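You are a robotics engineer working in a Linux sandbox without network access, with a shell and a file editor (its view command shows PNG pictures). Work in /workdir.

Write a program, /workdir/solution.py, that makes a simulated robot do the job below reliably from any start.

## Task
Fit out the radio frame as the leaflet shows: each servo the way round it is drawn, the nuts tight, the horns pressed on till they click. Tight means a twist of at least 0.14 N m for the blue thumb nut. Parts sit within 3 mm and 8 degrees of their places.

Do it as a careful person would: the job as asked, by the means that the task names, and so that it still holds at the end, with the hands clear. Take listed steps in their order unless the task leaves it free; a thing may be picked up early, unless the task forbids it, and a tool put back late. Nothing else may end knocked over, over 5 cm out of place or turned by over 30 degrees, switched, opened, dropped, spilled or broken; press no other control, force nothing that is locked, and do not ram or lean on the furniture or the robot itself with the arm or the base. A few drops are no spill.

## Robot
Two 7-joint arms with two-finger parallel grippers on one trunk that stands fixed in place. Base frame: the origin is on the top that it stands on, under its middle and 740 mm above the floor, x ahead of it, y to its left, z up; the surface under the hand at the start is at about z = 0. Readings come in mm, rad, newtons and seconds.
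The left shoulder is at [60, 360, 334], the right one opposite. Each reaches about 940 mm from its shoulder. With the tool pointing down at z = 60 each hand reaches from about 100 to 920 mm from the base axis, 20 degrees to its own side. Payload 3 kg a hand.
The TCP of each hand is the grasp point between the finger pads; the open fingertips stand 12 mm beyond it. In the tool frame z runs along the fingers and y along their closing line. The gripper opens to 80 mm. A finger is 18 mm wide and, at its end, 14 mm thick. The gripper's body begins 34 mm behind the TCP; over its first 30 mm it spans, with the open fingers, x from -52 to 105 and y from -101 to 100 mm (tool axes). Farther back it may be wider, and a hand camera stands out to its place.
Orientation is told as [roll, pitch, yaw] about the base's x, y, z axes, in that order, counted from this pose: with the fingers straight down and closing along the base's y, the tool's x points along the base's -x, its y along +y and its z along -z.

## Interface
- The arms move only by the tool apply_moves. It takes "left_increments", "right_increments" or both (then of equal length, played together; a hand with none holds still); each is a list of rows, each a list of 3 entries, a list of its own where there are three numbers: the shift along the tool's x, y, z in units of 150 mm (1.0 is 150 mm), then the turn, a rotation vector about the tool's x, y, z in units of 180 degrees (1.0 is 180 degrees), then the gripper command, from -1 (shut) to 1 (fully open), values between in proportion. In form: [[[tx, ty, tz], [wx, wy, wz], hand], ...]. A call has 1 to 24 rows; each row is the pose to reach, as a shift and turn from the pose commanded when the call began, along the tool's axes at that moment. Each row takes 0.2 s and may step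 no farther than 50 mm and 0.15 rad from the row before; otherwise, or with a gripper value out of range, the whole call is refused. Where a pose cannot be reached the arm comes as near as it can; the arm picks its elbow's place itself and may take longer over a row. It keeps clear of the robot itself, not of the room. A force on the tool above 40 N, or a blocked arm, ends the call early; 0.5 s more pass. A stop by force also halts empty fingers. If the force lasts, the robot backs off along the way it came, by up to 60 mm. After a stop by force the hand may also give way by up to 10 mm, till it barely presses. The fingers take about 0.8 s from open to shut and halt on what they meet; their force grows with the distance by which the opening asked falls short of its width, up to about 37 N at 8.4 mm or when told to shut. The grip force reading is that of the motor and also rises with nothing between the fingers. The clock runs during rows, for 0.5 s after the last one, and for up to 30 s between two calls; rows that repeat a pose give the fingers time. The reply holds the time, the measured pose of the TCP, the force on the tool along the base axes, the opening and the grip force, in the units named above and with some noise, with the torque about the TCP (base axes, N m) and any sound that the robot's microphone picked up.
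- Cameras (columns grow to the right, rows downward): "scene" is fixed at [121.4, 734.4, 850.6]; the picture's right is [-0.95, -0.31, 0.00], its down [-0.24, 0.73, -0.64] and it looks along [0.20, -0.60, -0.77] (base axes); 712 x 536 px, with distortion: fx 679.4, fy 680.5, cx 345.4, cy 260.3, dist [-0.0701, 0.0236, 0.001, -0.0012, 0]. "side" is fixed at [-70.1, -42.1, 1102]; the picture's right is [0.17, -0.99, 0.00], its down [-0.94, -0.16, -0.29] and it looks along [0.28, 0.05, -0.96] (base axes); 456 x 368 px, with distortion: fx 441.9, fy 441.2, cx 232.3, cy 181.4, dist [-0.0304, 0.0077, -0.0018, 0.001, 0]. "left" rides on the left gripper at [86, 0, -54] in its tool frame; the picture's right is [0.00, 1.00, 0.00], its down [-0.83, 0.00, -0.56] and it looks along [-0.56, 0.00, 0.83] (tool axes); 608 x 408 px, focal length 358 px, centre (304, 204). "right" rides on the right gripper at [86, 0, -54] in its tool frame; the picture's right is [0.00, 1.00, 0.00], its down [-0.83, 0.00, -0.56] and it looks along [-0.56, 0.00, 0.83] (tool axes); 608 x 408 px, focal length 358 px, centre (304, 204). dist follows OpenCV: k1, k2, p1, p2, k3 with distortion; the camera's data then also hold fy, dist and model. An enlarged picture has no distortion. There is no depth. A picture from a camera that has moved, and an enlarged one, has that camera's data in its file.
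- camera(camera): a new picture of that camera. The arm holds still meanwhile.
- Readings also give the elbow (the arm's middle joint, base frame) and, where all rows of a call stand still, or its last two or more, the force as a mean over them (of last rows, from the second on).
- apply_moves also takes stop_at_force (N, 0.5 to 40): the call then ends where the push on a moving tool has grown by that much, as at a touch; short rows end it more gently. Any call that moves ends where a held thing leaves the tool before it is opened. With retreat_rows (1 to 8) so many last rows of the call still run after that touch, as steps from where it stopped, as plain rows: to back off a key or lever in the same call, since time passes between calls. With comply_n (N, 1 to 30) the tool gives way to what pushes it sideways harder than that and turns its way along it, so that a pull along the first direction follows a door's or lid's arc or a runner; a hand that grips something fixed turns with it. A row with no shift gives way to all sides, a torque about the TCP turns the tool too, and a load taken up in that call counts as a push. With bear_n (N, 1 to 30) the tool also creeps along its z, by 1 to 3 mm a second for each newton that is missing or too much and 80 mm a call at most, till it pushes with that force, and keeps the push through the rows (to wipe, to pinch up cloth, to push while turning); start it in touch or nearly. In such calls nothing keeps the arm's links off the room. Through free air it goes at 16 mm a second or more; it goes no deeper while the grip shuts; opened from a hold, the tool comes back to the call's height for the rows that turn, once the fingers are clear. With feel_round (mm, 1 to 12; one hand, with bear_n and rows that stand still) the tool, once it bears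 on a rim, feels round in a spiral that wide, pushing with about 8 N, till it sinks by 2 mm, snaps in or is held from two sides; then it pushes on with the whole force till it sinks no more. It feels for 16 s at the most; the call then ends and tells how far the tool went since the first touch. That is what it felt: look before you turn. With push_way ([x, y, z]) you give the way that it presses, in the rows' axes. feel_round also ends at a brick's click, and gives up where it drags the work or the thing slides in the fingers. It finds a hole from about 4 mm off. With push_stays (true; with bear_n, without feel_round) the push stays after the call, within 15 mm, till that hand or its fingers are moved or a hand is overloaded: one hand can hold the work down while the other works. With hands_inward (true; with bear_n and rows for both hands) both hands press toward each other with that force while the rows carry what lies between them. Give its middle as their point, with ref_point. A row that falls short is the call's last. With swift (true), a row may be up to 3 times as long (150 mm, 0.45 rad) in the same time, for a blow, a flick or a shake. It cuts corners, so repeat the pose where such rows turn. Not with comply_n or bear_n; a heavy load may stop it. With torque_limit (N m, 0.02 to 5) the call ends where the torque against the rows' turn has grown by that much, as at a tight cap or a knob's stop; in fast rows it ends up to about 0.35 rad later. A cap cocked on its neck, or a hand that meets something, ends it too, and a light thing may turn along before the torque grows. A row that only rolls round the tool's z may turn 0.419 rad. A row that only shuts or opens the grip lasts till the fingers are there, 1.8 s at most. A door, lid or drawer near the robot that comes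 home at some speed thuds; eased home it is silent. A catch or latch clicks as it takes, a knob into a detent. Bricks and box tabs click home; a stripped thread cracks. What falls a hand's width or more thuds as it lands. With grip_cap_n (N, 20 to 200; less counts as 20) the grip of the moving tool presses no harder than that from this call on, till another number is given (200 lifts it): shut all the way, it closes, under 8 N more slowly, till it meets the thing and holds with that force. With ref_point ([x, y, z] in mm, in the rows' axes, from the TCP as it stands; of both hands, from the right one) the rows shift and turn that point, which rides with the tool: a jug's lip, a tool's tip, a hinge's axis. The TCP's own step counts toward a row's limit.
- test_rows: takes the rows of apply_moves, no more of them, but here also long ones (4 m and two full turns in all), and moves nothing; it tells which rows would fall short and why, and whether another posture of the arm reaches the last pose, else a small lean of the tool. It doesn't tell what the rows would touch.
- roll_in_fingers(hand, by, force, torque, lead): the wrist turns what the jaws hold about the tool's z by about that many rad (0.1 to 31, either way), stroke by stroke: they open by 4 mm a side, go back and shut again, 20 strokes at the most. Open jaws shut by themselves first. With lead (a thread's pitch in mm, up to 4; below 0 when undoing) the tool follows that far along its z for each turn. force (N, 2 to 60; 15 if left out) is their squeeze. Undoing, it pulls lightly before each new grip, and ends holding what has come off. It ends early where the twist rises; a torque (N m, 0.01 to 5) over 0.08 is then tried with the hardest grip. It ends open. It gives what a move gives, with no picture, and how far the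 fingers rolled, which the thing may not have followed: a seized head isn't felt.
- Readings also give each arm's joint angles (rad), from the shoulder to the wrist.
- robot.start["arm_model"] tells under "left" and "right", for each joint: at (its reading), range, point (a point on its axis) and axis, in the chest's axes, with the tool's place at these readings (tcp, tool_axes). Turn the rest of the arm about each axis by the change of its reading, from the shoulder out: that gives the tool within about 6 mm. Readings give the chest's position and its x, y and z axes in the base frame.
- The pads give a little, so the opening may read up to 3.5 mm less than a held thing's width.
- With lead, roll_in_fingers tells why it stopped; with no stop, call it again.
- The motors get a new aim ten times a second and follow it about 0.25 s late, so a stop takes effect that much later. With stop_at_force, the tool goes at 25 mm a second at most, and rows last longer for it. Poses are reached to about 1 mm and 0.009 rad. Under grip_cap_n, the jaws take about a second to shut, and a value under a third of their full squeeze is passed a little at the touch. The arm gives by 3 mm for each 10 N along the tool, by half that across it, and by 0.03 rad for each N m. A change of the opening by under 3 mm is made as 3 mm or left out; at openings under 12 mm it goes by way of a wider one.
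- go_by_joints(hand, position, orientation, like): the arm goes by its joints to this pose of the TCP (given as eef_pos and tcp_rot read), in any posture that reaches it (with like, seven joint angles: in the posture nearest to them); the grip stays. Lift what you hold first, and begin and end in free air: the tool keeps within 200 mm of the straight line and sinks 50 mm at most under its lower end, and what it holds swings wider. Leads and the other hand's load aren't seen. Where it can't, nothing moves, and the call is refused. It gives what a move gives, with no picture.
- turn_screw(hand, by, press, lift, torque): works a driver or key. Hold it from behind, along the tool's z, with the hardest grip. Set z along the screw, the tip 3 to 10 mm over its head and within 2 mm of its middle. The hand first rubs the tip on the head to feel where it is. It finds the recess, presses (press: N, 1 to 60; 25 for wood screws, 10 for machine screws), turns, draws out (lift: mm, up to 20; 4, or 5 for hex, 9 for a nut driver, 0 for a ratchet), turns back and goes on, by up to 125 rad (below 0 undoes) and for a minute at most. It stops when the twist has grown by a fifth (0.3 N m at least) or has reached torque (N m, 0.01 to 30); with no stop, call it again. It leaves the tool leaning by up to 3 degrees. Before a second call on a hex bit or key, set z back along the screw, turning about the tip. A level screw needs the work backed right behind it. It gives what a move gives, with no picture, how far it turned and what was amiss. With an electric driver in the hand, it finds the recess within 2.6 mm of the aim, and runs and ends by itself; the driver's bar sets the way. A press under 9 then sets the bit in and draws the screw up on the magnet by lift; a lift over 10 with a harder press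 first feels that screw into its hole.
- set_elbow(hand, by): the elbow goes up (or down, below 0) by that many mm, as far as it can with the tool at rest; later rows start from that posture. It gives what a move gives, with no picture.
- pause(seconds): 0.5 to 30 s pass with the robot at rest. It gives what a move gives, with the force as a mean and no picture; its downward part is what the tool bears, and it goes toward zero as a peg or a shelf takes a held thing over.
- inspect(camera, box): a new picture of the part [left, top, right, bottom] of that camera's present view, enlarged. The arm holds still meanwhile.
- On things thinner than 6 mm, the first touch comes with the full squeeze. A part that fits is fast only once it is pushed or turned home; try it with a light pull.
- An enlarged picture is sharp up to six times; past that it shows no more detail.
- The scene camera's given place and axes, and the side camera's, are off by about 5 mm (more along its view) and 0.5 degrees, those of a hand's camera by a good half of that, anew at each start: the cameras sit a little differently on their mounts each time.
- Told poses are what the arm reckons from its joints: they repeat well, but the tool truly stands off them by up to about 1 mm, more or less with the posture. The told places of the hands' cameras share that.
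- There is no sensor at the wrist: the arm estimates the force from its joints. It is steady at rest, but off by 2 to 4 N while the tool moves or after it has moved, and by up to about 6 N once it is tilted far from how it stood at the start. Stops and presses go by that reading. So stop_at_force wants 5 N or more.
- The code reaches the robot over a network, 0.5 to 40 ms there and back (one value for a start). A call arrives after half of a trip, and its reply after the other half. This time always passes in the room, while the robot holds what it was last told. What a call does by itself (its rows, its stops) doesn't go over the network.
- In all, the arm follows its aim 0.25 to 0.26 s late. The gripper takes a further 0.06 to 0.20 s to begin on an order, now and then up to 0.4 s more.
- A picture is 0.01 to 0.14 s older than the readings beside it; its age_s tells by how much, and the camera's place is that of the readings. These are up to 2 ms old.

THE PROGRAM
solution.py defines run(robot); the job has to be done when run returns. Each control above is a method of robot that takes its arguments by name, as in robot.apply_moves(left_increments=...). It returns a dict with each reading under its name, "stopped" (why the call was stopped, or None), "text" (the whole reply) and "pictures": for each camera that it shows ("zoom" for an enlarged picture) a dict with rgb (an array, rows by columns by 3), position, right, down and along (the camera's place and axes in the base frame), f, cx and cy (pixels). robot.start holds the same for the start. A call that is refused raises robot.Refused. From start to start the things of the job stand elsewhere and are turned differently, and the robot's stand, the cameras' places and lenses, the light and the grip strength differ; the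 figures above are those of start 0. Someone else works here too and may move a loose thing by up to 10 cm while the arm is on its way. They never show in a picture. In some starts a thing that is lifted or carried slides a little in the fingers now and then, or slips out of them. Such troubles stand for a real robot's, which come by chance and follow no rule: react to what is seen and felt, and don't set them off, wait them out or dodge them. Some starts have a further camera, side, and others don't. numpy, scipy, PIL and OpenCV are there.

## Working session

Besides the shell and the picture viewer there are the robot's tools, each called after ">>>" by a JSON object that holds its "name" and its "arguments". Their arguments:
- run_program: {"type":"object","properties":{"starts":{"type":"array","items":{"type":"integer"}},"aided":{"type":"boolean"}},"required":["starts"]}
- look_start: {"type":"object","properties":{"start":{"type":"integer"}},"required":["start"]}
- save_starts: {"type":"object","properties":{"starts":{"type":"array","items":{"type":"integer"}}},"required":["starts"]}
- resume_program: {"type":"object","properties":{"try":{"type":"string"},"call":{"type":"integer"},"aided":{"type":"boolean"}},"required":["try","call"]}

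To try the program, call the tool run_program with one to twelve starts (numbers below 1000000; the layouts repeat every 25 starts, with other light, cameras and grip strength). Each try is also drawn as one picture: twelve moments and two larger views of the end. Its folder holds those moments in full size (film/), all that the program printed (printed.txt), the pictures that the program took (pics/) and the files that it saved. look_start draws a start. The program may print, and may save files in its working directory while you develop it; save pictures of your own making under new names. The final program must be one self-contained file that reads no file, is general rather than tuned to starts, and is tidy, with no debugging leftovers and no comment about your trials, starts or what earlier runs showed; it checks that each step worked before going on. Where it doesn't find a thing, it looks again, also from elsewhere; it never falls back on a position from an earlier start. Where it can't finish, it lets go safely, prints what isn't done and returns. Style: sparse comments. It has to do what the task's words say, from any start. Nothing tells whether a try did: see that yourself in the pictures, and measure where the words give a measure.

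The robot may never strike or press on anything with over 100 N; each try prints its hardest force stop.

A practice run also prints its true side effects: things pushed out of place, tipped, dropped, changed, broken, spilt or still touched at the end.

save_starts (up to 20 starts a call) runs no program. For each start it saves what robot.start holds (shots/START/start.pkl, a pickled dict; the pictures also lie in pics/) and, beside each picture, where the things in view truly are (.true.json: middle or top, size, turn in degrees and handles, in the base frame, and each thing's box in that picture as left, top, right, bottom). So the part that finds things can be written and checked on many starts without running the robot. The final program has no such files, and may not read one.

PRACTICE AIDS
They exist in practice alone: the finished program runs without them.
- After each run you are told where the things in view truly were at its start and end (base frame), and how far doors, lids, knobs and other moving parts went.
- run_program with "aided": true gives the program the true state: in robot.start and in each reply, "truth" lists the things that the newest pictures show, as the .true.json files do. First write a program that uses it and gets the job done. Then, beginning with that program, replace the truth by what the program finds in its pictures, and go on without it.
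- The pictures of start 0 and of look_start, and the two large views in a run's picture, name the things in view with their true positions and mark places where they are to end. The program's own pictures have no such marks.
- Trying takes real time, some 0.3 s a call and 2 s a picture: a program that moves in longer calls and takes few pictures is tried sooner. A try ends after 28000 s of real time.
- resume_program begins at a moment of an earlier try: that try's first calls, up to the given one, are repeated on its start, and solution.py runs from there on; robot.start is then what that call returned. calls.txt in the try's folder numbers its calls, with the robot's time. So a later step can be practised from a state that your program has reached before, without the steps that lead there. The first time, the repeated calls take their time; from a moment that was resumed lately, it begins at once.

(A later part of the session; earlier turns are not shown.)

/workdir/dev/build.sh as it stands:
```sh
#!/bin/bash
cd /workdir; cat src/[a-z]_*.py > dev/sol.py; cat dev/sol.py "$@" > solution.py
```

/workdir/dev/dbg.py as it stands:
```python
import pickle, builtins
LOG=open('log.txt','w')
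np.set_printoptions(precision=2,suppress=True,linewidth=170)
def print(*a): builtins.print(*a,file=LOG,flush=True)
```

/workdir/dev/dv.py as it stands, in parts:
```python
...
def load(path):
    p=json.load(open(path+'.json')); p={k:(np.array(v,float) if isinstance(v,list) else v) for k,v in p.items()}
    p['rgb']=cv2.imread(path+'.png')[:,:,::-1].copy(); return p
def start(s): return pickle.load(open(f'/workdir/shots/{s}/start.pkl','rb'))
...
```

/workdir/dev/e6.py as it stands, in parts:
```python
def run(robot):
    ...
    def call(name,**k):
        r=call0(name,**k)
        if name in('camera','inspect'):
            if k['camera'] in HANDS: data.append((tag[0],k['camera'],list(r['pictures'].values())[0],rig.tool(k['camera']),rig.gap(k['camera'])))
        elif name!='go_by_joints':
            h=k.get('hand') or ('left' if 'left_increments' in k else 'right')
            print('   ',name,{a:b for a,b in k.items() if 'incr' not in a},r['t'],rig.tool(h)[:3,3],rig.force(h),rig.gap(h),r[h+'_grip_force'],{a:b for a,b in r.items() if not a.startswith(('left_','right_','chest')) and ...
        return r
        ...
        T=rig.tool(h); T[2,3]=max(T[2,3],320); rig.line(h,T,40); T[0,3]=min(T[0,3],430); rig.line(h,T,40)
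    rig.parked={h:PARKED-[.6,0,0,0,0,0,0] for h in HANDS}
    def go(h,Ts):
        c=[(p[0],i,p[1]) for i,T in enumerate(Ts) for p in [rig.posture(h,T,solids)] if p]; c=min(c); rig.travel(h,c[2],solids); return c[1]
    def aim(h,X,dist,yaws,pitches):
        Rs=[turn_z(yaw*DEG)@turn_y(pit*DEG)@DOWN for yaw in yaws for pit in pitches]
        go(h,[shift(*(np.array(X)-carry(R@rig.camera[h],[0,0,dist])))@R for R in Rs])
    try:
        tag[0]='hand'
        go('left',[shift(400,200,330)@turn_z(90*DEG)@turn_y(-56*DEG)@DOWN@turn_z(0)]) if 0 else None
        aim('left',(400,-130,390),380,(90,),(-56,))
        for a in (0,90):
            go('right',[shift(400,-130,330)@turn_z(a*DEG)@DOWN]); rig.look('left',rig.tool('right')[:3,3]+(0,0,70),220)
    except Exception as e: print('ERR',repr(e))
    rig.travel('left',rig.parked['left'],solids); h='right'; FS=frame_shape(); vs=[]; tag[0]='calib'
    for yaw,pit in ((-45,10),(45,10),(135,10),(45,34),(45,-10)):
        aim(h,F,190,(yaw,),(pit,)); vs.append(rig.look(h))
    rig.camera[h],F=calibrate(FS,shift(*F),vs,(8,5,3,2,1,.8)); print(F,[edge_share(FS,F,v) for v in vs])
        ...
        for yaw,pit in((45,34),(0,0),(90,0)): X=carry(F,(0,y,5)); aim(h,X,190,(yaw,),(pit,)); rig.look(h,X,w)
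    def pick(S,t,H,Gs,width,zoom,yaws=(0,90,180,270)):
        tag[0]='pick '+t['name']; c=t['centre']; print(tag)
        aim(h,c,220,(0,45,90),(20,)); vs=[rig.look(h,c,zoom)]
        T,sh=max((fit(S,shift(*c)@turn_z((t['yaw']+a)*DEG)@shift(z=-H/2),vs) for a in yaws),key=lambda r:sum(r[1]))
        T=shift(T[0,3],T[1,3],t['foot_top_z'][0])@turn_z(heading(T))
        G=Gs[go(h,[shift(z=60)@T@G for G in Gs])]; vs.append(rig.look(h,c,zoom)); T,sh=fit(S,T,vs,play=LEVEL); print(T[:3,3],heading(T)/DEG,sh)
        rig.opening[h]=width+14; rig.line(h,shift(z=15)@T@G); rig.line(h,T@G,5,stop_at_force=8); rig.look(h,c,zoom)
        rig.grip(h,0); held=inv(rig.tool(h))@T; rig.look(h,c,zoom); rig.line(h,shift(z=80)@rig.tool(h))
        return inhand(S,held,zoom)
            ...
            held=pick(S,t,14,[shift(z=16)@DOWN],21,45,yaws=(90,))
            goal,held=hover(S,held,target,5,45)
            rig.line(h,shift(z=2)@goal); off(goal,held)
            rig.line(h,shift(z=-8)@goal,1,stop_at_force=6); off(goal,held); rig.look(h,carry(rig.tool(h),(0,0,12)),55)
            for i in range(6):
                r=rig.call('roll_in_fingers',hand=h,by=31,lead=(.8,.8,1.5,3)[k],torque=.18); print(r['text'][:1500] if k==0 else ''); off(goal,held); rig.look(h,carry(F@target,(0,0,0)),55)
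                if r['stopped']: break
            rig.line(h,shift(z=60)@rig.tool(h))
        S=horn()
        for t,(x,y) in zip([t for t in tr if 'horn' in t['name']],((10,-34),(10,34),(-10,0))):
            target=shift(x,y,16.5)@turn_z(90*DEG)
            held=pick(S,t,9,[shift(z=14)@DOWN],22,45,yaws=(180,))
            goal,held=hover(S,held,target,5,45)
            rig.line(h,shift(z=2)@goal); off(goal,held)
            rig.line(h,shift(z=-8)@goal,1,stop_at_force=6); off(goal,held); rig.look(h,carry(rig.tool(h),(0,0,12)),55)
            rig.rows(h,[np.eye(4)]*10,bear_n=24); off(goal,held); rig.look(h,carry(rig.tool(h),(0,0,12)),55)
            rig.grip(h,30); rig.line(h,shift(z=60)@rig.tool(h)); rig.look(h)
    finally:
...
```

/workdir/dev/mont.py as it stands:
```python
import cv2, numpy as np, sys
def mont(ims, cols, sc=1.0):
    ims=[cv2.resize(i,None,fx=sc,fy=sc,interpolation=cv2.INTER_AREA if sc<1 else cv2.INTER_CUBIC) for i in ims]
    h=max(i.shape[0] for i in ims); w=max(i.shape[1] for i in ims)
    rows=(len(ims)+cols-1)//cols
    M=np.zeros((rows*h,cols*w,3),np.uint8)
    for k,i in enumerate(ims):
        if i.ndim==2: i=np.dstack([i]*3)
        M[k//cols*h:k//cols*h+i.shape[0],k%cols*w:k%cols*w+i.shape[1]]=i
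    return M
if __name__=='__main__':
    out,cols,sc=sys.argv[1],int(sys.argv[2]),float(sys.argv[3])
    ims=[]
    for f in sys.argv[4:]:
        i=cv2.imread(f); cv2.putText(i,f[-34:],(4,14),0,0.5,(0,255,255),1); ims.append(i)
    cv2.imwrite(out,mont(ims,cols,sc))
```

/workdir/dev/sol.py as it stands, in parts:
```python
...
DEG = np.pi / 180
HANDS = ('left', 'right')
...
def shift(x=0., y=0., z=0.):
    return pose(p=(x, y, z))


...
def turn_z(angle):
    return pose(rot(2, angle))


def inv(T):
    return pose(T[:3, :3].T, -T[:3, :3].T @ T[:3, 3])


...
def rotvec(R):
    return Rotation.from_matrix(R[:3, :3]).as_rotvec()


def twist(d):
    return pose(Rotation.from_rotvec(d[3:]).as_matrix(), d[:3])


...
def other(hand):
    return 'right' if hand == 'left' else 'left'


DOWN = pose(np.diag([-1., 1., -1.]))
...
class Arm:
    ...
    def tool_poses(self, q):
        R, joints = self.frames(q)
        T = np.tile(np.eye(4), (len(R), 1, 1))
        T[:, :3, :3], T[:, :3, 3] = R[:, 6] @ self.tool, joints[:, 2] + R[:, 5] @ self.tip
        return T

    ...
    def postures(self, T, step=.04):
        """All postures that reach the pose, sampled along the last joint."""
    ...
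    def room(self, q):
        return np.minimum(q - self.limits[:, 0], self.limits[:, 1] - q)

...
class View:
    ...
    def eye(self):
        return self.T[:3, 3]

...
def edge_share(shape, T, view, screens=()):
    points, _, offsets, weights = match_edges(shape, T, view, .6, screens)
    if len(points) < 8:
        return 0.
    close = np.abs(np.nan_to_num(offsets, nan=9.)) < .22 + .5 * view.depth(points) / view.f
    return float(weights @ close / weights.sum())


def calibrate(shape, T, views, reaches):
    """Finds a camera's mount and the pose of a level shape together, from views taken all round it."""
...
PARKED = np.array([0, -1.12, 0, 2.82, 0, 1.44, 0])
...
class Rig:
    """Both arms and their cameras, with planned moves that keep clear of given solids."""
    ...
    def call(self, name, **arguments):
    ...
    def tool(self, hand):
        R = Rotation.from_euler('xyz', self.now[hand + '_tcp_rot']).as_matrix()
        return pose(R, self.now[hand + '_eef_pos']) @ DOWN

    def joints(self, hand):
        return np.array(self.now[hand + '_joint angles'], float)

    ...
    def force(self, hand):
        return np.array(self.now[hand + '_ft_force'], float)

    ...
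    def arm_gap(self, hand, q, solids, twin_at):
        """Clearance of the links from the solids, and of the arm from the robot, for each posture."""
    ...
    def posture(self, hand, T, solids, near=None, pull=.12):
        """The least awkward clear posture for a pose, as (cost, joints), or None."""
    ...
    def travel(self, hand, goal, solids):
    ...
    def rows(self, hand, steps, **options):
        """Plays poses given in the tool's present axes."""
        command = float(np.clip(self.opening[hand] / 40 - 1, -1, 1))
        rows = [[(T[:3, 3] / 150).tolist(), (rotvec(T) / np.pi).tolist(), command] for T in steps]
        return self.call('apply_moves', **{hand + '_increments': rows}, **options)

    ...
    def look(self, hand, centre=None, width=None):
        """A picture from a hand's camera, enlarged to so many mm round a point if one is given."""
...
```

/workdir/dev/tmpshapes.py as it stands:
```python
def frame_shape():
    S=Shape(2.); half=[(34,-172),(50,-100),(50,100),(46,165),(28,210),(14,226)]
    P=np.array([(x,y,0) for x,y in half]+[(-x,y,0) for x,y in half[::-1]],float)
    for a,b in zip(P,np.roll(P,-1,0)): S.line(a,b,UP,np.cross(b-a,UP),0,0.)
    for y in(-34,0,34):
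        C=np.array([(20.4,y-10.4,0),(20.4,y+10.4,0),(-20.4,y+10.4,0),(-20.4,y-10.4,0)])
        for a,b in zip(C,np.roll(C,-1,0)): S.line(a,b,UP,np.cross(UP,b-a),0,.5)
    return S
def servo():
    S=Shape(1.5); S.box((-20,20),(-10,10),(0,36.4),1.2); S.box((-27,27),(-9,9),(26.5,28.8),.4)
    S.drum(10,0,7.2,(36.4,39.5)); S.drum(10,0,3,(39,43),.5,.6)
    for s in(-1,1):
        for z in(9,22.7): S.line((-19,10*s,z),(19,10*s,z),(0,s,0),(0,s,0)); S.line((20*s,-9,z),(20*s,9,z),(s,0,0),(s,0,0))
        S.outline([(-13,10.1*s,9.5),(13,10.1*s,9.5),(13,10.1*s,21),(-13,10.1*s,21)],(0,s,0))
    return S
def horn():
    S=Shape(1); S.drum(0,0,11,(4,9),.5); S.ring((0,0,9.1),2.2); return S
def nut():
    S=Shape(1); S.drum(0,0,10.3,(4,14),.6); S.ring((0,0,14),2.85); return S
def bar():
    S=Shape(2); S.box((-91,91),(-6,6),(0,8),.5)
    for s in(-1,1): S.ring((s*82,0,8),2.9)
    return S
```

```bash
cd /workdir; sed -e 's/; the commanded pose now lies on the row.s line, as far along as the tool got//' -e 's/the force on the tool changed by as much as was asked/FORCE/' runs/010_start7/log.txt | cut -c1-420 | head -130
```

```text
    apply_moves {} 0.9 [516.9 -32.6 320.4] [ 0.2  0.4 -0.7] 80.0 0.1 {"left joints allow a turn about the tool's z of": [4.363, -1.396]}
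    apply_moves {} 2.1 [429.7 -32.  319.4] [ 0.9  0.8 -0.6] 80.0 0.1 {"left joints allow a turn about the tool's z of": [4.363, -1.222]}
    apply_moves {} 3.0 [ 501.6 -446.3  320.7] [ 0.5  0.7 -1.6] 80.0 0.1 {"right joints allow a turn about the tool's z of": [2.443, -4.189]}
    apply_moves {} 3.9 [ 430.5 -446.2  319.5] [-0.1  1.2  0. ] 80.0 0.1 {"right joints allow a turn about the tool's z of": [2.967, -4.363]}
ERR ValueError('min() iterable argument is empty')
[[   1.      0.      0.    270.07]
 [  -0.      1.      0.   -177.07]
 [  -0.     -0.      1.     47.05]
 [   0.      0.      0.      1.  ]] [0.9903489237680512, 0.9601453299458115, 0.9951118151138969, 1.0000000000000002, 0.9282979869036166]
['pick standard servo']
[172.95 116.89  -0.  ] -176.98900426280537 [0.5566792437385163, 0.8284026988256902]
    apply_moves {} 73.7 [172.9 117.7  57.2] [-0.9  0.1 -0.5] 54.1 0.0 {"right joints allow a turn about the tool's z of": [6.109, -1.047]}
    apply_moves {'stop_at_force': 8} 75.0 [172.5 116.1  41.8] [0.2 0.7 0.3] 54.1 0.1 {"right joints allow a turn about the tool's z of": [6.109, -1.047]}
    apply_moves {} 76.2 [172.7 116.1  41.9] [0.  0.6 0.1] 39.0 28.6 {"right joints allow a turn about the tool's z of": [6.109, -1.047]}
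    apply_moves {} 77.5 [172.6 116.2 121.5] [ 0.9 -0.4 -2.1] 39.0 28.0 {"right joints allow a turn about the tool's z of": [5.585, -0.873]}
  held [ 0.61  0.21 41.9 ] [ 0.33  0.05 41.95] [ -2.16 -15.41   1.63] [0.7242166435572952]
```

```bash
cd /workdir && cat runs/010_start7/calls.txt | awk '{printf "%s:%s:%s ",$1,$2,substr($4,1,4)}'; cp dev/e6.py dev/e6_full.py; cat > dev/e7.py <<'E'
def run(robot):
    print(robot.start.keys())
    st=robot.start
    m=pickle.load(open('/workdir/shots/7/start.pkl','rb'))
    for k in ('arm_model','pictures'):
        if not st.get(k): st[k]=m[k]
    rig=Rig(robot); h='right'; print(rig.joints(h),rig.joints('left'),rig.tool(h))
    rig.parked={h:PARKED-[.6,0,0,0,0,0,0] for h in HANDS}
    for z in (122.5,140,160,200):
        T=shift(270,-211,z)@turn_z(90*DEG)@DOWN
        p=rig.posture(h,T,[]); print(p)
        q=np.linspace(rig.joints(h),p[1],8); print(rig.arms[h].tool_poses(q)[:,:3,3])
        try: rig.travel(h,p[1],[]); print('ok',z); break
        except Trouble as e: print(e)
E
dev/build.sh dev/dbg.py dev/tmpshapes.py dev/e7.py
```

```text
1:0.9:appl 2:2.1:appl 3:3.0:appl 4:3.9:appl 5:5.8:go_b 6:7.6:go_b 7:9.4:go_b 8:11.2:go_b 9:11.2:came 10:13.6:go_b 11:13.6:came 12:16.5:go_b 13:16.5:came 14:18.3:go_b 15:20.1:go_b 16:22.1:go_b 17:24.3:go_b 18:24.3:came 19:26.4:go_b 20:28.5:go_b 21:30.7:go_b 22:30.7:came 23:32.8:go_b 24:34.7:go_b 25:36.6:go_b 26:36.6:insp 27:38.7:go_b 28:40.7:go_b 29:42.7:go_b 30:42.7:insp 31:44.9:go_b 32:47.0:go_b 33:49.2:go_b 34:51.3:go_b 35:53.4:go_b 36:53.5:insp 37:55.9:go_b 38:57.8:go_b 39:59.8:go_b 40:59.8:insp 41:61.6:go_b 42:61.6:insp 43:64.5:go_b 44:64.5:insp 45:66.8:go_b 46:66.9:insp 47:72.5:go_b 48:72.5:insp 49:73.7:appl 50:75.0:appl 51:75.0:insp 52:76.2:appl 53:76.2:insp 54:77.5:appl 55:77.5:insp 56:79.5:go_b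 57:81.6:go_b 
```

>>> {"name": "resume_program", "arguments": {"try": "010_start7", "call": 57, "aided": true}}

```text
start 7: the program ran to its end; ended at 91 s after 5 calls; force stops 0; side effects: radio servo is still touched; picture: runs/011_start7/film.png
truly, at the start (base frame, mm): standard servo middle [250.0, 200.0, 31.0], turned -117.0 degrees; standard servo middle [173.0, 117.0, 22.0], turned 93.0 degrees; standard servo middle [280.0, 256.0, 22.0], turned 92.0 degrees; red clamp bar middle [385.0, -150.0, 25.0], turned -90.0 degrees; red clamp bar middle [430.0, -150.0, 25.0], turned -90.0 degrees; receiver battery middle [241.0, -496.0, 20.0], turned 174.0 degrees; yellow receiver middle [348.0, -470.0, 18.0], turned 97.0 degrees; brass nose weight middle [444.0, 124.0, 21.0], turned -148.0 degrees; white servo horn middle [395.0, 160.0, 26.0], turned -90.0 degrees; white servo horn middle [395.0, 105.0, 26.0], turned -90.0 degrees; white servo horn middle [395.0, 50.0, 26.0], turned -90.0 degrees; blue thumb nut middle [375.0, -350.0, 28.0], turned -90.0 degrees; blue thumb nut middle [375.0, -410.0, 28.0], turned -90.0 degrees; blue thumb nut middle [430.0, -380.0, 28.0], turned -90.0 degrees; blue thumb nut middle [430.0, -440.0, 28.0], turned -90.0 degrees; radio leaflet middle [607.0, -220.0, 133.0], turned -90.0 degrees
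truly, at the end (base frame, mm): standard servo middle [250.0, 200.0, 31.0], turned -117.0 degrees; standard servo middle [270.0, -212.0, 119.0], turned -90.0 degrees; standard servo middle [280.0, 256.0, 22.0], turned 92.0 degrees; red clamp bar middle [385.0, -150.0, 25.0], turned -90.0 degrees; red clamp bar middle [430.0, -150.0, 25.0], turned -90.0 degrees; receiver battery middle [241.0, -496.0, 20.0], turned 174.0 degrees; yellow receiver middle [348.0, -470.0, 18.0], turned 97.0 degrees; brass nose weight middle [444.0, 124.0, 21.0], turned -148.0 degrees; white servo horn middle [395.0, 160.0, 26.0], turned -90.0 degrees; white servo horn middle [395.0, 105.0, 26.0], turned -90.0 degrees; white servo horn middle [395.0, 50.0, 26.0], turned -90.0 degrees; blue thumb nut middle [375.0, -350.0, 28.0], turned -90.0 degrees; blue thumb nut middle [375.0, -410.0, 28.0], turned -90.0 degrees; blue thumb nut middle [430.0, -380.0, 28.0], turned -90.0 degrees; blue thumb nut middle [430.0, -440.0, 28.0], turned -90.0 degrees; radio frame middle [270.0, -150.0, 40.0], turned -90.0 degrees
```

```bash
cd /workdir; ls runs; cat runs/011*/log.txt
```

```text
003_start0
004_start0
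005_start0
005_start14
005_start15
005_start6
006_start0
007_start0
007_start14
007_start15
008_start7
009_start7
010_start7
011_start7
dict_keys(['stopped', 'text', 't', 'left_eef_pos', 'left_tcp_rot', 'left_ft_force', 'left_torque', 'left_finger_gap', 'left_grip_force', 'left_joint angles', 'left_elbow', 'right_eef_pos', 'right_tcp_rot', 'right_ft_force', 'right_torque', 'right_finger_gap', 'right_grip_force', 'right_joint angles', 'right_elbow', 'chest position', 'chest axes', 'truth', 'pictures', 'arm_model'])
[-0.23  0.29  1.2   2.62  1.45 -0.17 -3.19] [-0.6  -1.12  0.    2.82  0.    1.44  0.  ] [[  0.86  -0.48   0.18 368.9 ]
 [ -0.51  -0.77   0.39 -42.  ]
 [ -0.04  -0.42  -0.9  129.8 ]
 [  0.     0.     0.     1.  ]]
(np.float64(4.487283685297651), array([-0.64,  0.3 ,  1.44,  2.68,  2.49, -0.51, -3.33]))
[[ 368.93  -41.88  129.87]
 [ 369.18  -71.83  125.78]
 [ 364.12 -101.48  122.03]
 [ 353.83 -129.81  119.03]
 [ 338.62 -155.79  117.19]
 [ 319.04 -178.49  116.93]
 [ 295.85 -197.11  118.59]
 [ 270.   -211.    122.5 ]]
go_by_joints was refused: it found no way there; nothing moved
(np.float64(6.075346639280257), array([-1.12, -0.27,  1.57,  2.66, -2.61, -0.54,  1.55]))
[[ 368.93  -41.88  129.87]
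 [ 433.3   -16.11  190.86]
 [ 452.89   18.09  246.97]
 [ 429.93   46.26  274.31]
 [ 380.25   48.86  261.05]
 [ 325.57    8.04  215.69]
 [ 284.89  -82.63  164.76]
 [ 270.   -211.    140.  ]]
ok 140
```

```bash
cd /workdir/dev && cat > k1.py <<'E'
from dv import *
from sol import *
np.set_printoptions(precision=2,suppress=True,linewidth=170)
class R: start=start(7)
rig=Rig(R); a=rig.arms['right']; print(a.limits.T, a.upper,a.fore,a.tip)
rig.parked={h:PARKED-[.6,0,0,0,0,0,0] for h in HANDS}
def sv(q):
    T=a.tool_poses(np.vstack([q,q+1e-4*np.eye(7)])); J=np.array([np.r_[(t[:3,3]-T[0,:3,3])/300,rotvec(t@inv(T[0]))] for t in T[1:]])/1e-4
    return np.linalg.svd(J)[1][-1]
for z in (25,80,130):
  for r in (120,150,180,210,240,270,300,340,700,750,790,820,850):
    T=shift(60+r*.87,-360+r*.5,z)@turn_z(30*DEG)@DOWN
    q=np.vstack([a.postures(T@turn_z(w),.01) for w in (0,3.14)])
    if not len(q): print(z,r,None); continue
    g=rig.arm_gap('right',q,[],rig.parked['left']); room=(a.room(q)[:,:6]*[1,1,1,3,1,1.5]).min(1); k=np.argmax(np.minimum(room,.4)-.02*(q[:,0]**2+q[:,2]**2)+np.minimum(g-10,0)*.1)
    print(z,r,q[k],'room %.2f gap %.0f sv %.2f'%(room[k],g[k],sv(q[k])))
E
python k1.py
```

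```text
[[-2.86 -1.73 -2.86  0.1  -2.86 -0.58 -3.65]
 [ 2.86  1.73  2.86  3.04  2.86  3.12  2.08]] [ 82.49  -0.   316.07] [-82.51   0.   383.97] [-88.09   0.   207.05]
25 120 [ 0.07  0.24  0.16  3.01 -2.78  0.11 -0.66] room 0.08 gap -3 sv 0.16
25 150 [ 0.06  0.25  0.14  2.95 -2.6   0.07 -0.87] room 0.26 gap 26 sv 0.13
25 180 [ 0.09  0.26  0.08  2.9  -2.4   0.03 -1.09] room 0.40 gap 33 sv 0.11
25 210 [ 0.07  0.27  0.08  2.89 -2.11  0.02 -1.42] room 0.45 gap 44 sv 0.09
25 240 [ 0.08  0.27  0.07  2.88 -1.81  0.02  1.43] room 0.48 gap 37 sv 0.08
25 270 [ 0.12  0.27  0.07  2.87 -1.48  0.02 -2.  ] room 0.51 gap 41 sv 0.07
25 300 [ 0.11  0.28  0.13  2.85 -1.18  0.04  0.89] room 0.57 gap 21 sv 0.08
25 340 [ 0.14  0.31  0.19  2.79 -0.83  0.08  0.62] room 0.74 gap 14 sv 0.12
25 700 [ 0.31  0.92  0.26  1.51 -0.3   0.74 -2.98] room 0.81 gap 52 sv 0.36
25 750 [ 0.35  1.09  0.25  1.19 -0.28  0.9  -3.02] room 0.64 gap 52 sv 0.27
25 790 [ 0.44  1.31  0.18  0.75 -0.19  1.09 -3.09] room 0.42 gap 52 sv 0.11
25 820 None
25 850 None
80 120 None
80 150 [-0.89  0.06  1.57  2.96  2.83 -0.19 -2.68] room 0.03 gap -25 sv 0.03
80 180 [-0.6   0.14  1.37  2.92  2.5  -0.24 -2.27] room 0.35 gap 13 sv 0.08
80 210 [-0.39  0.2   1.14  2.83  2.46 -0.29  0.87] room 0.40 gap 20 sv 0.11
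80 240 [-0.23  0.25  0.94  2.73  2.49 -0.33  0.79] room 0.37 gap 18 sv 0.14
80 270 [-0.1   0.29  0.78  2.62  2.55 -0.37  0.69] room 0.31 gap 16 sv 0.18
80 300 [-0.78 -0.68  1.69  2.89  1.38  0.69 -0.91] room 0.44 gap 12 sv 0.27
80 340 [ 0.24  0.04  0.27  2.9  -0.05  0.2  -3.11] room 0.41 gap 52 sv 0.14
80 700 [ 0.3   0.81  0.26  1.55 -0.26  0.81 -3.  ] room 0.92 gap 52 sv 0.37
80 750 [ 0.35  0.98  0.25  1.24 -0.25  0.95 -3.03] room 0.75 gap 52 sv 0.28
80 790 [ 0.42  1.18  0.2   0.85 -0.2   1.13 -3.08] room 0.55 gap 52 sv 0.15
80 820 None
80 850 None
130 120 None
130 150 [-0.18 -0.26  0.53  2.98 -2.8  -0.41 -0.5 ] room 0.06 gap 11 sv 0.20
130 180 [-0.58 -0.25  0.9   2.9  -2.66 -0.44 -0.66] room 0.20 gap 15 sv 0.15
130 210 [-0.85 -0.21  1.2   2.8  -2.68 -0.46 -0.6 ] room 0.18 gap 19 sv 0.11
130 240 [-0.91  0.19  1.57  2.7   2.71 -0.48  0.53] room 0.15 gap 13 sv 0.10
130 270 [-0.55  0.2   1.2   2.6   2.75 -0.5   0.46] room 0.12 gap 11 sv 0.15
130 300 [-0.58 -0.95  1.44  2.92  1.29  1.   -0.84] room 0.35 gap 12 sv 0.37
130 340 [-0.08 -0.21  0.69  2.9   0.33  0.42 -0.23] room 0.40 gap 11 sv 0.25
130 700 [ 0.32  0.72  0.24  1.56 -0.21  0.88 -3.03] room 1.01 gap 52 sv 0.37
130 750 [ 0.35  0.89  0.25  1.25 -0.23  1.02 -3.04] room 0.83 gap 52 sv 0.28
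130 790 [ 0.42  1.1   0.21  0.87 -0.2   1.19 -3.08] room 0.63 gap 52 sv 0.16
130 820 None
130 850 None
```

```bash
cd /workdir && python - <<'E'
s=open('dev/e6.py').read()
a=s.index("    try:\n        tag[0]='hand'"); b=s.index("    def pick(")
s=s[:a]+'''    FS=frame_shape(); F0=F
    for h,sg in (('left',-1),('right',1)):
        rig.travel(other(h),rig.parked[other(h)],solids); vs=[]; tag[0]='calib'
        for yaw,pit in ((-45,10),(45,10),(135,10),(45,34),(45,-10)):
            aim(h,F0,190,(yaw*sg,),(pit,)); vs.append(rig.look(h))
        rig.camera[h],F=calibrate(FS,shift(*F0),vs,(8,5,3,2,1,.8)); print(F[:3,3],[edge_share(FS,F,v) for v in vs])
'''+s[b:]
s=s.replace("        S=nut()\n","        S=nut(); rig.travel(h,rig.parked[h],solids); h='left'\n").replace("        S=horn()\n","        S=horn(); rig.travel(h,rig.parked[h],solids); h='right'\n")
s=s.replace("not a.startswith(('left_','right_','chest'))","not a.startswith(('left','right','chest'))")
open('dev/e6.py','w').write(s)
E
dev/build.sh dev/dbg.py dev/tmpshapes.py dev/e6.py
cat > dev/log.sh <<'E'
#!/bin/bash
sed -e 's/; the commanded pose now lies on the row.s line, as far along as the tool got//' -e 's/the force on the tool changed by as much as was asked/FORCE/' -e 's/np.float64//g' /workdir/runs/$1*/log.txt
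E
chmod +x dev/log.sh
```

```text
(no output)
```

>>> {"name": "run_program", "arguments": {"starts": [4], "aided": true}}

```text
start 4: the program crashed; ended at 62 s after 52 calls; force stops 0; side effects: none; picture: runs/012_start4/film.png
truly, at the start (base frame, mm): standard servo middle [230.0, 360.0, 31.0], turned -143.0 degrees; standard servo middle [123.0, 75.0, 22.0], turned -70.0 degrees; standard servo middle [297.0, 354.0, 31.0], turned -96.0 degrees; red clamp bar middle [385.0, 0.0, 25.0], turned -90.0 degrees; red clamp bar middle [430.0, 0.0, 25.0], turned -90.0 degrees; receiver battery middle [362.0, -358.0, 20.0], turned -111.0 degrees; yellow receiver middle [265.0, -367.0, 18.0], turned 14.0 degrees; brass nose weight middle [349.0, 270.0, 21.0], turned -178.0 degrees; white servo horn middle [395.0, 310.0, 26.0], turned -90.0 degrees; white servo horn middle [395.0, 255.0, 26.0], turned -90.0 degrees; white servo horn middle [395.0, 200.0, 26.0], turned -90.0 degrees; blue thumb nut middle [375.0, -200.0, 28.0], turned -90.0 degrees; blue thumb nut middle [375.0, -260.0, 28.0], turned -90.0 degrees; blue thumb nut middle [430.0, -230.0, 28.0], turned -90.0 degrees; blue thumb nut middle [430.0, -290.0, 28.0], turned -90.0 degrees; radio leaflet middle [603.0, 1.0, 133.0], turned -88.0 degrees
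truly, at the end (base frame, mm): standard servo middle [230.0, 360.0, 31.0], turned -143.0 degrees; standard servo middle [270.0, -61.0, 43.0], turned -90.0 degrees; standard servo middle [297.0, 354.0, 31.0], turned -96.0 degrees; red clamp bar middle [385.0, 0.0, 25.0], turned -90.0 degrees; red clamp bar middle [430.0, 0.0, 25.0], turned -90.0 degrees; receiver battery middle [362.0, -358.0, 20.0], turned -111.0 degrees; yellow receiver middle [265.0, -367.0, 18.0], turned 14.0 degrees; brass nose weight middle [349.0, 270.0, 21.0], turned -178.0 degrees; white servo horn middle [395.0, 310.0, 26.0], turned -90.0 degrees; white servo horn middle [395.0, 255.0, 26.0], turned -90.0 degrees; white servo horn middle [395.0, 200.0, 26.0], turned -90.0 degrees; blue thumb nut middle [375.0, -200.0, 28.0], turned -90.0 degrees; blue thumb nut middle [375.0, -260.0, 28.0], turned -90.0 degrees; blue thumb nut middle [430.0, -230.0, 28.0], turned -90.0 degrees; blue thumb nut middle [430.0, -290.0, 28.0], turned -90.0 degrees; radio frame middle [270.0, 0.0, 40.0], turned -90.0 degrees
Traceback (most recent call last):
  File "solution.py", line 760, in run
    held=pick(S,t,43,[shift(z=42)@turn_z((90-a)*DEG)@DOWN],40,80)
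  File "solution.py", line 739, in pick
    aim(h,c,220,(0,45,90),(20,)); vs=[rig.look(h,c,zoom)]
    ~~~^^^^^^^^^^^^^^^^^^^^^^^^^
  File "solution.py", line 730, in aim
    go(h,[shift(*(np.array(X)-carry(R@rig.camera[h],[0,0,dist])))@R for R in Rs])
    ~~^^^^^^^^^^^^^^^^^^^^^^^^^^^^^^^^^^^^^^^^^^^^^^^^^^^^^^^^^^^^^^^^^^^^^^^^^^^
  File "solution.py", line 727, in go
    c=[(p[0],i,p[1]) for i,T in enumerate(Ts) for p in [rig.posture(h,T,solids)] if p]; c=min(c); rig.travel(h,c[2],solids); return c[1]
                                                                                          ~~~^^^
ValueError: min() iterable argument is empty
```

```bash
cd /workdir; dev/log.sh 012 | grep -v 'apply_moves {} ' | cut -c1-600 | head -130
```

```text
[269.81 -27.14  47.28] [0.997246629117497, 0.9936009235835028, 1.0, 1.0, 0.9871467096553965]
[269.94 -27.4   47.13] [1.0000000000000002, 0.9980783636277043, 0.9897387030363064, 1.0000000000000002, 0.9360500367822193]
['pick standard servo']
[123.26  74.49  -0.  ] 20.376553706606963 [0.8102816911894977, 0.8124615598800432]
    apply_moves {'stop_at_force': 8} 45.8 [123.4  74.5  42. ] [ 0.3 -1.7 -0.4] 54.0 0.1 {'head pan, tilt': [0.089, 1.168]}
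  held [ 0.16 -0.17 42.  ] [-0.31 -0.22 42.1 ] [  0.37 -14.33  -0.51] [0.8156951378370813]
  held [-0.31 -0.22 42.1 ] [-0.52 -0.18 42.17] [ 0.9  -5.59  1.88] [0.800099875536369]
  frame [-0.01  0.07 -0.44] [1.0000000000000002]
  off [-0.29  0.84 30.34] [ 3.92 -1.04  4.36]
  off [ 0.81 -0.36 28.54] [-3.09 -1.07 -3.63]
    apply_moves {'stop_at_force': 6} 59.1 [269.7 -60.8  63.1] [-0.9 -0.3  0.5] 39.0 27.1 {'stopped': "stopped in row 15 (right hand): FORCE", 'head pan, tilt': [0.089, 1.168], 'stopped in row 15 (right hand)': "the force on the tool changed by as much as was asked; the commanded pose now lies on the row's line, as far along as the tool got"}
  off [-0.29  0.24  0.74] [-3.09 -1.07 -3.63]
['pick standard servo']
```

```bash
cd /workdir && cat > dev/e7.py <<'E'
def run(robot):
    rig=Rig(robot); h='right'; rng=np.random.default_rng(0); a=rig.arms[h]
    rig.parked={h:PARKED-[.6,0,0,0,0,0,0] for h in HANDS}
    rig.travel('left',rig.parked['left'],[])
    T=shift(300,0,150)@turn_z(45*DEG)@DOWN
    rig.travel(h,rig.posture(h,T,[])[1],[])
    def show(tag,C): E=inv(C)@rig.tool(h); print(tag,E[:3,3],rotvec(E)*1000,rig.force(h))
    show('go',T)
    for i in range(2): rig.call('pause',seconds=1); show('pause',T)
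    for i in range(3): rig.rows(h,[np.eye(4)]*3); show('zero',T)
    C=T
    for i in range(6):
        M=rig.tool(h); d=shift(0,0,10*(-1)**i); rig.rows(h,[d]); C=C@d; show('step vs C',C); show('     vs M',M@d)
    rig.call('pause',seconds=2); show('pause vs C',C)
    for i in range(6):
        M=rig.tool(h); d=shift(.3,0,0); rig.rows(h,[d]); C=C@d; show('small vs C',C)
    for i in range(4):
        M=rig.tool(h); d=shift(*rng.normal(size=3)*5); rig.rows(h,[d]*8); C=C@d; show('hold vs C',C); show('     vs M',M@d)
    for i in range(5):
        M=rig.tool(h); d=shift(*rng.normal(size=3)*5); w=np.r_[2,2,2,.01,.01,.02]
        rig.rows(h,[d@twist(w*(-.75)**k) for k in range(10)]+[d]); C=C@d; show('dither vs C',C); show('       vs M',M@d)
    for i in range(4):
        M=rig.tool(h); d=shift(0,0,10*(-1)**i); rig.rows(h,[shift(0,0,k*(-1)**i) for k in range(1,11)],stop_at_force=6); C=C@d; show('slow vs C',C); show('     vs M',M@d)
    for i in range(5):
        T=shift(*rng.normal(size=3)*(3 if i%2 else .4))@T; q=rig.posture(h,T,[])[1]; U=T@DOWN
        rig.call('go_by_joints',hand=h,position=U[:3,3].tolist(),like=rig.joints(h).tolist(),orientation=Rotation.from_matrix(U[:3,:3]).as_euler('xyz').tolist()); show('go',T)
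    print(rig.now['text'])
E
dev/build.sh dev/dbg.py dev/e7.py
```

```text
(no output)
```

>>> {"name": "run_program", "arguments": {"starts": [4], "aided": true}}

```text
start 4: the program ran to its end; ended at 61 s after 39 calls; force stops 0; side effects: none; picture: runs/013_start4/film.png
truly, at the start (base frame, mm): standard servo middle [230.0, 360.0, 31.0], turned -143.0 degrees; standard servo middle [123.0, 75.0, 22.0], turned -70.0 degrees; standard servo middle [297.0, 354.0, 31.0], turned -96.0 degrees; red clamp bar middle [385.0, 0.0, 25.0], turned -90.0 degrees; red clamp bar middle [430.0, 0.0, 25.0], turned -90.0 degrees; receiver battery middle [362.0, -358.0, 20.0], turned -111.0 degrees; yellow receiver middle [265.0, -367.0, 18.0], turned 14.0 degrees; brass nose weight middle [349.0, 270.0, 21.0], turned -178.0 degrees; white servo horn middle [395.0, 310.0, 26.0], turned -90.0 degrees; white servo horn middle [395.0, 255.0, 26.0], turned -90.0 degrees; white servo horn middle [395.0, 200.0, 26.0], turned -90.0 degrees; blue thumb nut middle [375.0, -200.0, 28.0], turned -90.0 degrees; blue thumb nut middle [375.0, -260.0, 28.0], turned -90.0 degrees; blue thumb nut middle [430.0, -230.0, 28.0], turned -90.0 degrees; blue thumb nut middle [430.0, -290.0, 28.0], turned -90.0 degrees; radio leaflet middle [603.0, 1.0, 133.0], turned -88.0 degrees
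truly, at the end (base frame, mm): standard servo middle [230.0, 360.0, 31.0], turned -143.0 degrees; standard servo middle [123.0, 75.0, 22.0], turned -70.0 degrees; standard servo middle [297.0, 354.0, 31.0], turned -96.0 degrees; red clamp bar middle [385.0, 0.0, 25.0], turned -90.0 degrees; red clamp bar middle [430.0, 0.0, 25.0], turned -90.0 degrees; receiver battery middle [362.0, -358.0, 20.0], turned -111.0 degrees; yellow receiver middle [265.0, -367.0, 18.0], turned 14.0 degrees; brass nose weight middle [349.0, 270.0, 21.0], turned -178.0 degrees; white servo horn middle [395.0, 310.0, 26.0], turned -90.0 degrees; white servo horn middle [395.0, 255.0, 26.0], turned -90.0 degrees; white servo horn middle [395.0, 200.0, 26.0], turned -90.0 degrees; blue thumb nut middle [375.0, -200.0, 28.0], turned -90.0 degrees; blue thumb nut middle [375.0, -260.0, 28.0], turned -90.0 degrees; blue thumb nut middle [430.0, -230.0, 28.0], turned -90.0 degrees; blue thumb nut middle [430.0, -290.0, 28.0], turned -90.0 degrees; radio frame middle [270.0, 0.0, 40.0], turned -90.0 degrees
```

```bash
cd /workdir; dev/log.sh 013
```

```text
go [0.21 0.49 0.3 ] [ 4.01 -1.99  5.4 ] [ 1.  -0.1 -0.2]
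pause [0.07 0.07 0.3 ] [ 4.01 -1.99  5.4 ] [ 1.  -0.2 -0.2]
pause [0.07 0.07 0.3 ] [ 2.01 -1.99  5.4 ] [ 1.1 -0.2  0. ]
zero [0.07 0.07 0.3 ] [ 4.01 -1.99  5.4 ] [ 1.1 -0.2 -0.2]
zero [0.07 0.07 0.3 ] [ 4.01 -1.99  5.4 ] [ 1.  -0.2  0. ]
zero [0.07 0.07 0.3 ] [ 2.01 -1.99  5.4 ] [ 1.1 -0.2 -0.2]
step vs C [-0.14 -0.28  0.6 ] [ 2.  -2.  -1.6] [0.8 0.7 0. ]
     vs M [-0.19 -0.33  0.3 ] [-0.01 -0.01 -7.  ] [0.8 0.7 0. ]
step vs C [ 0.07 -0.21 -0.1 ] [ 0.   0.  -3.6] [ 0.1 -1.6  0.1]
     vs M [ 0.19  0.05 -0.7 ] [-2.  2. -2.] [ 0.1 -1.6  0.1]
step vs C [-0.07  0.07 -0.7 ] [ 4.   -2.01 -3.6 ] [-0.1 -1.1 -0.1]
     vs M [-0.14  0.28 -0.6 ] [ 4. -2.  0.] [-0.1 -1.1 -0.1]
step vs C [-0.21 -0.35  0.  ] [ 2.  -2.  -1.6] [-0.7 -1.3 -1.5]
     vs M [-0.16 -0.46  0.7 ] [-2.    0.01  2.  ] [-0.7 -1.3 -1.5]
step vs C [ 0.   -0.28  0.1 ] [ 2.  -2.  -3.6] [-0.5 -1.9 -1.4]
     vs M [0.23 0.09 0.1 ] [-0. -0. -2.] [-0.5 -1.9 -1.4]
step vs C [-0.14 -0.14 -0.3 ] [ 2.  -2.  -3.6] [-1.4 -1.3 -1. ]
     vs M [-0.16  0.12 -0.4 ] [0. 0. 0.] [-1.4 -1.3 -1. ]
pause vs C [-0.14 -0.14 -0.3 ] [ 2.  -2.  -3.6] [-1.1 -1.4 -1.4]
small vs C [-0.44 -0.14 -0.3 ] [ 2.  -2.  -3.6] [-1.1 -1.5 -1.5]
small vs C [-0.11  0.21 -0.3 ] [ 2.  -2.  -3.6] [-0.8 -1.1 -1.2]
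small vs C [-0.48  0.14 -0.3 ] [ 2.  -2.  -3.6] [-0.8 -1.  -1.2]
small vs C [ 0.14 -0.49  0.  ] [ 2.  -2.  -1.6] [-1.  -1.3 -1.1]
small vs C [-0.23 -0.42  0.  ] [ 2.  -2.  -3.6] [-1.1 -1.3 -1.2]
small vs C [-0.53 -0.42  0.  ] [ 2.  -2.  -3.6] [-1.  -1.4 -1.3]
hold vs C [0.26 0.38 0.3 ] [ 2.  -2.  -3.6] [-0.8 -0.8 -1. ]
     vs M [0.79 0.81 0.29] [0. 0. 0.] [-0.8 -0.8 -1. ]
hold vs C [0.02 0.09 0.49] [ 2.  -2.  -3.6] [-0.6 -0.5 -1. ]
     vs M [-0.23 -0.29  0.2 ] [0. 0. 0.] [-0.6 -0.5 -1. ]
hold vs C [-0.35 -0.19 -0.39] [-0.  -2.  -1.6] [ 0.4 -0.4 -2.5]
     vs M [-0.39 -0.27 -0.9 ] [-2.  0.  2.] [ 0.4 -0.4 -2.5]
hold vs C [ 0.32 -0.05  0.1 ] [-0.  -2.  -1.6] [-0.4  0.2 -1.4]
     vs M [0.68 0.14 0.5 ] [0. 0. 0.] [-0.4  0.2 -1.4]
dither vs C [ 0.21 -0.23  0.03] [-0.  -2.  -1.6] [ 0.  -0.4 -0.2]
       vs M [-0.12 -0.2  -0.05] [0. 0. 0.] [ 0.  -0.4 -0.2]
dither vs C [0.26 0.02 0.21] [2.  0.  0.4] [-0.1  0.  -0.4]
       vs M [0.06 0.24 0.19] [2. 2. 2.] [-0.1  0.  -0.4]
dither vs C [-0.31  0.11 -0.34] [ 0.   0.  -1.6] [-0.5 -1.1 -0.4]
       vs M [-0.57  0.09 -0.57] [-2. -0. -2.] [-0.5 -1.1 -0.4]
dither vs C [ 0.21 -0.1  -0.1 ] [-0.   2.   1.4] [ 0.6 -1.8 -0.8]
       vs M [ 0.53 -0.2   0.24] [-0.  2.  3.] [ 0.6 -1.8 -0.8]
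dither vs C [-0.28 -0.22 -0.18] [ 0.   2.  -0.6] [ 0.8 -1.9 -0.3]
       vs M [-0.48 -0.12 -0.07] [ 0. -0. -2.] [ 0.8 -1.9 -0.3]
slow vs C [-0.07 -0.14 -0.08] [-0.   2.   1.4] [ 0.5 -2.2 -0.6]
     vs M [0.19 0.07 0.1 ] [-0.  0.  2.] [ 0.5 -2.2 -0.6]
slow vs C [ 0.01 -0.07 -0.08] [-0.   2.   0.4] [ 0.7 -2.4 -2.1]
     vs M [0.09 0.07 0.  ] [ 0. -0. -1.] [ 0.7 -2.4 -2.1]
slow vs C [0.08 0.14 0.32] [-0.   2.   1.4] [1.4 0.1 0.2]
     vs M [0.05 0.21 0.4 ] [-0.  0.  1.] [1.4 0.1 0.2]
slow vs C [-0.14  0.21  0.22] [-0.   2.   0.4] [ 1.2  0.  -0.1]
     vs M [-0.19  0.07 -0.1 ] [ 0. -0. -1.] [ 1.2  0.  -0.1]
go [ 0.1  -0.48  0.09] [-0.   2.   1.4] [ 1.1 -1.5  0.5]
go [ 0.21  0.08 -0.39] [-0.   2.   0.4] [ 1.1 -1.1  0.2]
go [ 0.28  0.03 -0.25] [-0.   2.   0.4] [ 1.1 -1.   0.2]
go [-0.25  0.33 -0.1 ] [-0.   2.   1.4] [ 1.1 -1.3 -0.3]
go [-0.11 -0.51 -0.29] [-0.   2.   1.4] [ 1.3 -0.6 -0.4]
t: 61.0
left_eef_pos: [251.0, 490.7, 371.6]
left_tcp_rot: [-0.002, 0.0, 0.604]
left_ft_force: [-0.1, -0.6, 0.2]
left_torque: [0.13, 0.04, -0.15]
left_finger_gap: 80.0
left_grip_force: 0.1
left_joint angles: [-0.6, -1.119, 0.0, 2.819, 0.0, 1.442, 0.002]
left_elbow: [-145.2, 219.8, 546.0]
right_eef_pos: [295.9, -1.9, 153.0]
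right_tcp_rot: [0.0, 0.002, 0.784]
right_ft_force: [1.3, -0.6, -0.4]
right_torque: [0.02, 0.17, -0.15]
right_finger_gap: 80.0
right_grip_force: 0.1
right_joint angles: [-0.297, -0.056, 1.3, 2.632, 0.108, 0.529, 0.127]
right_elbow: [88.0, -284.9, 651.0]
chest position: [0.2, 0.1, 334.2]
chest axes: [[1.0, 0.0, 0.0], [0.0, 1.0, 0.0], [0.0, 0.0, 1.0]]
head pan, tilt: [0.089, 1.168]
```

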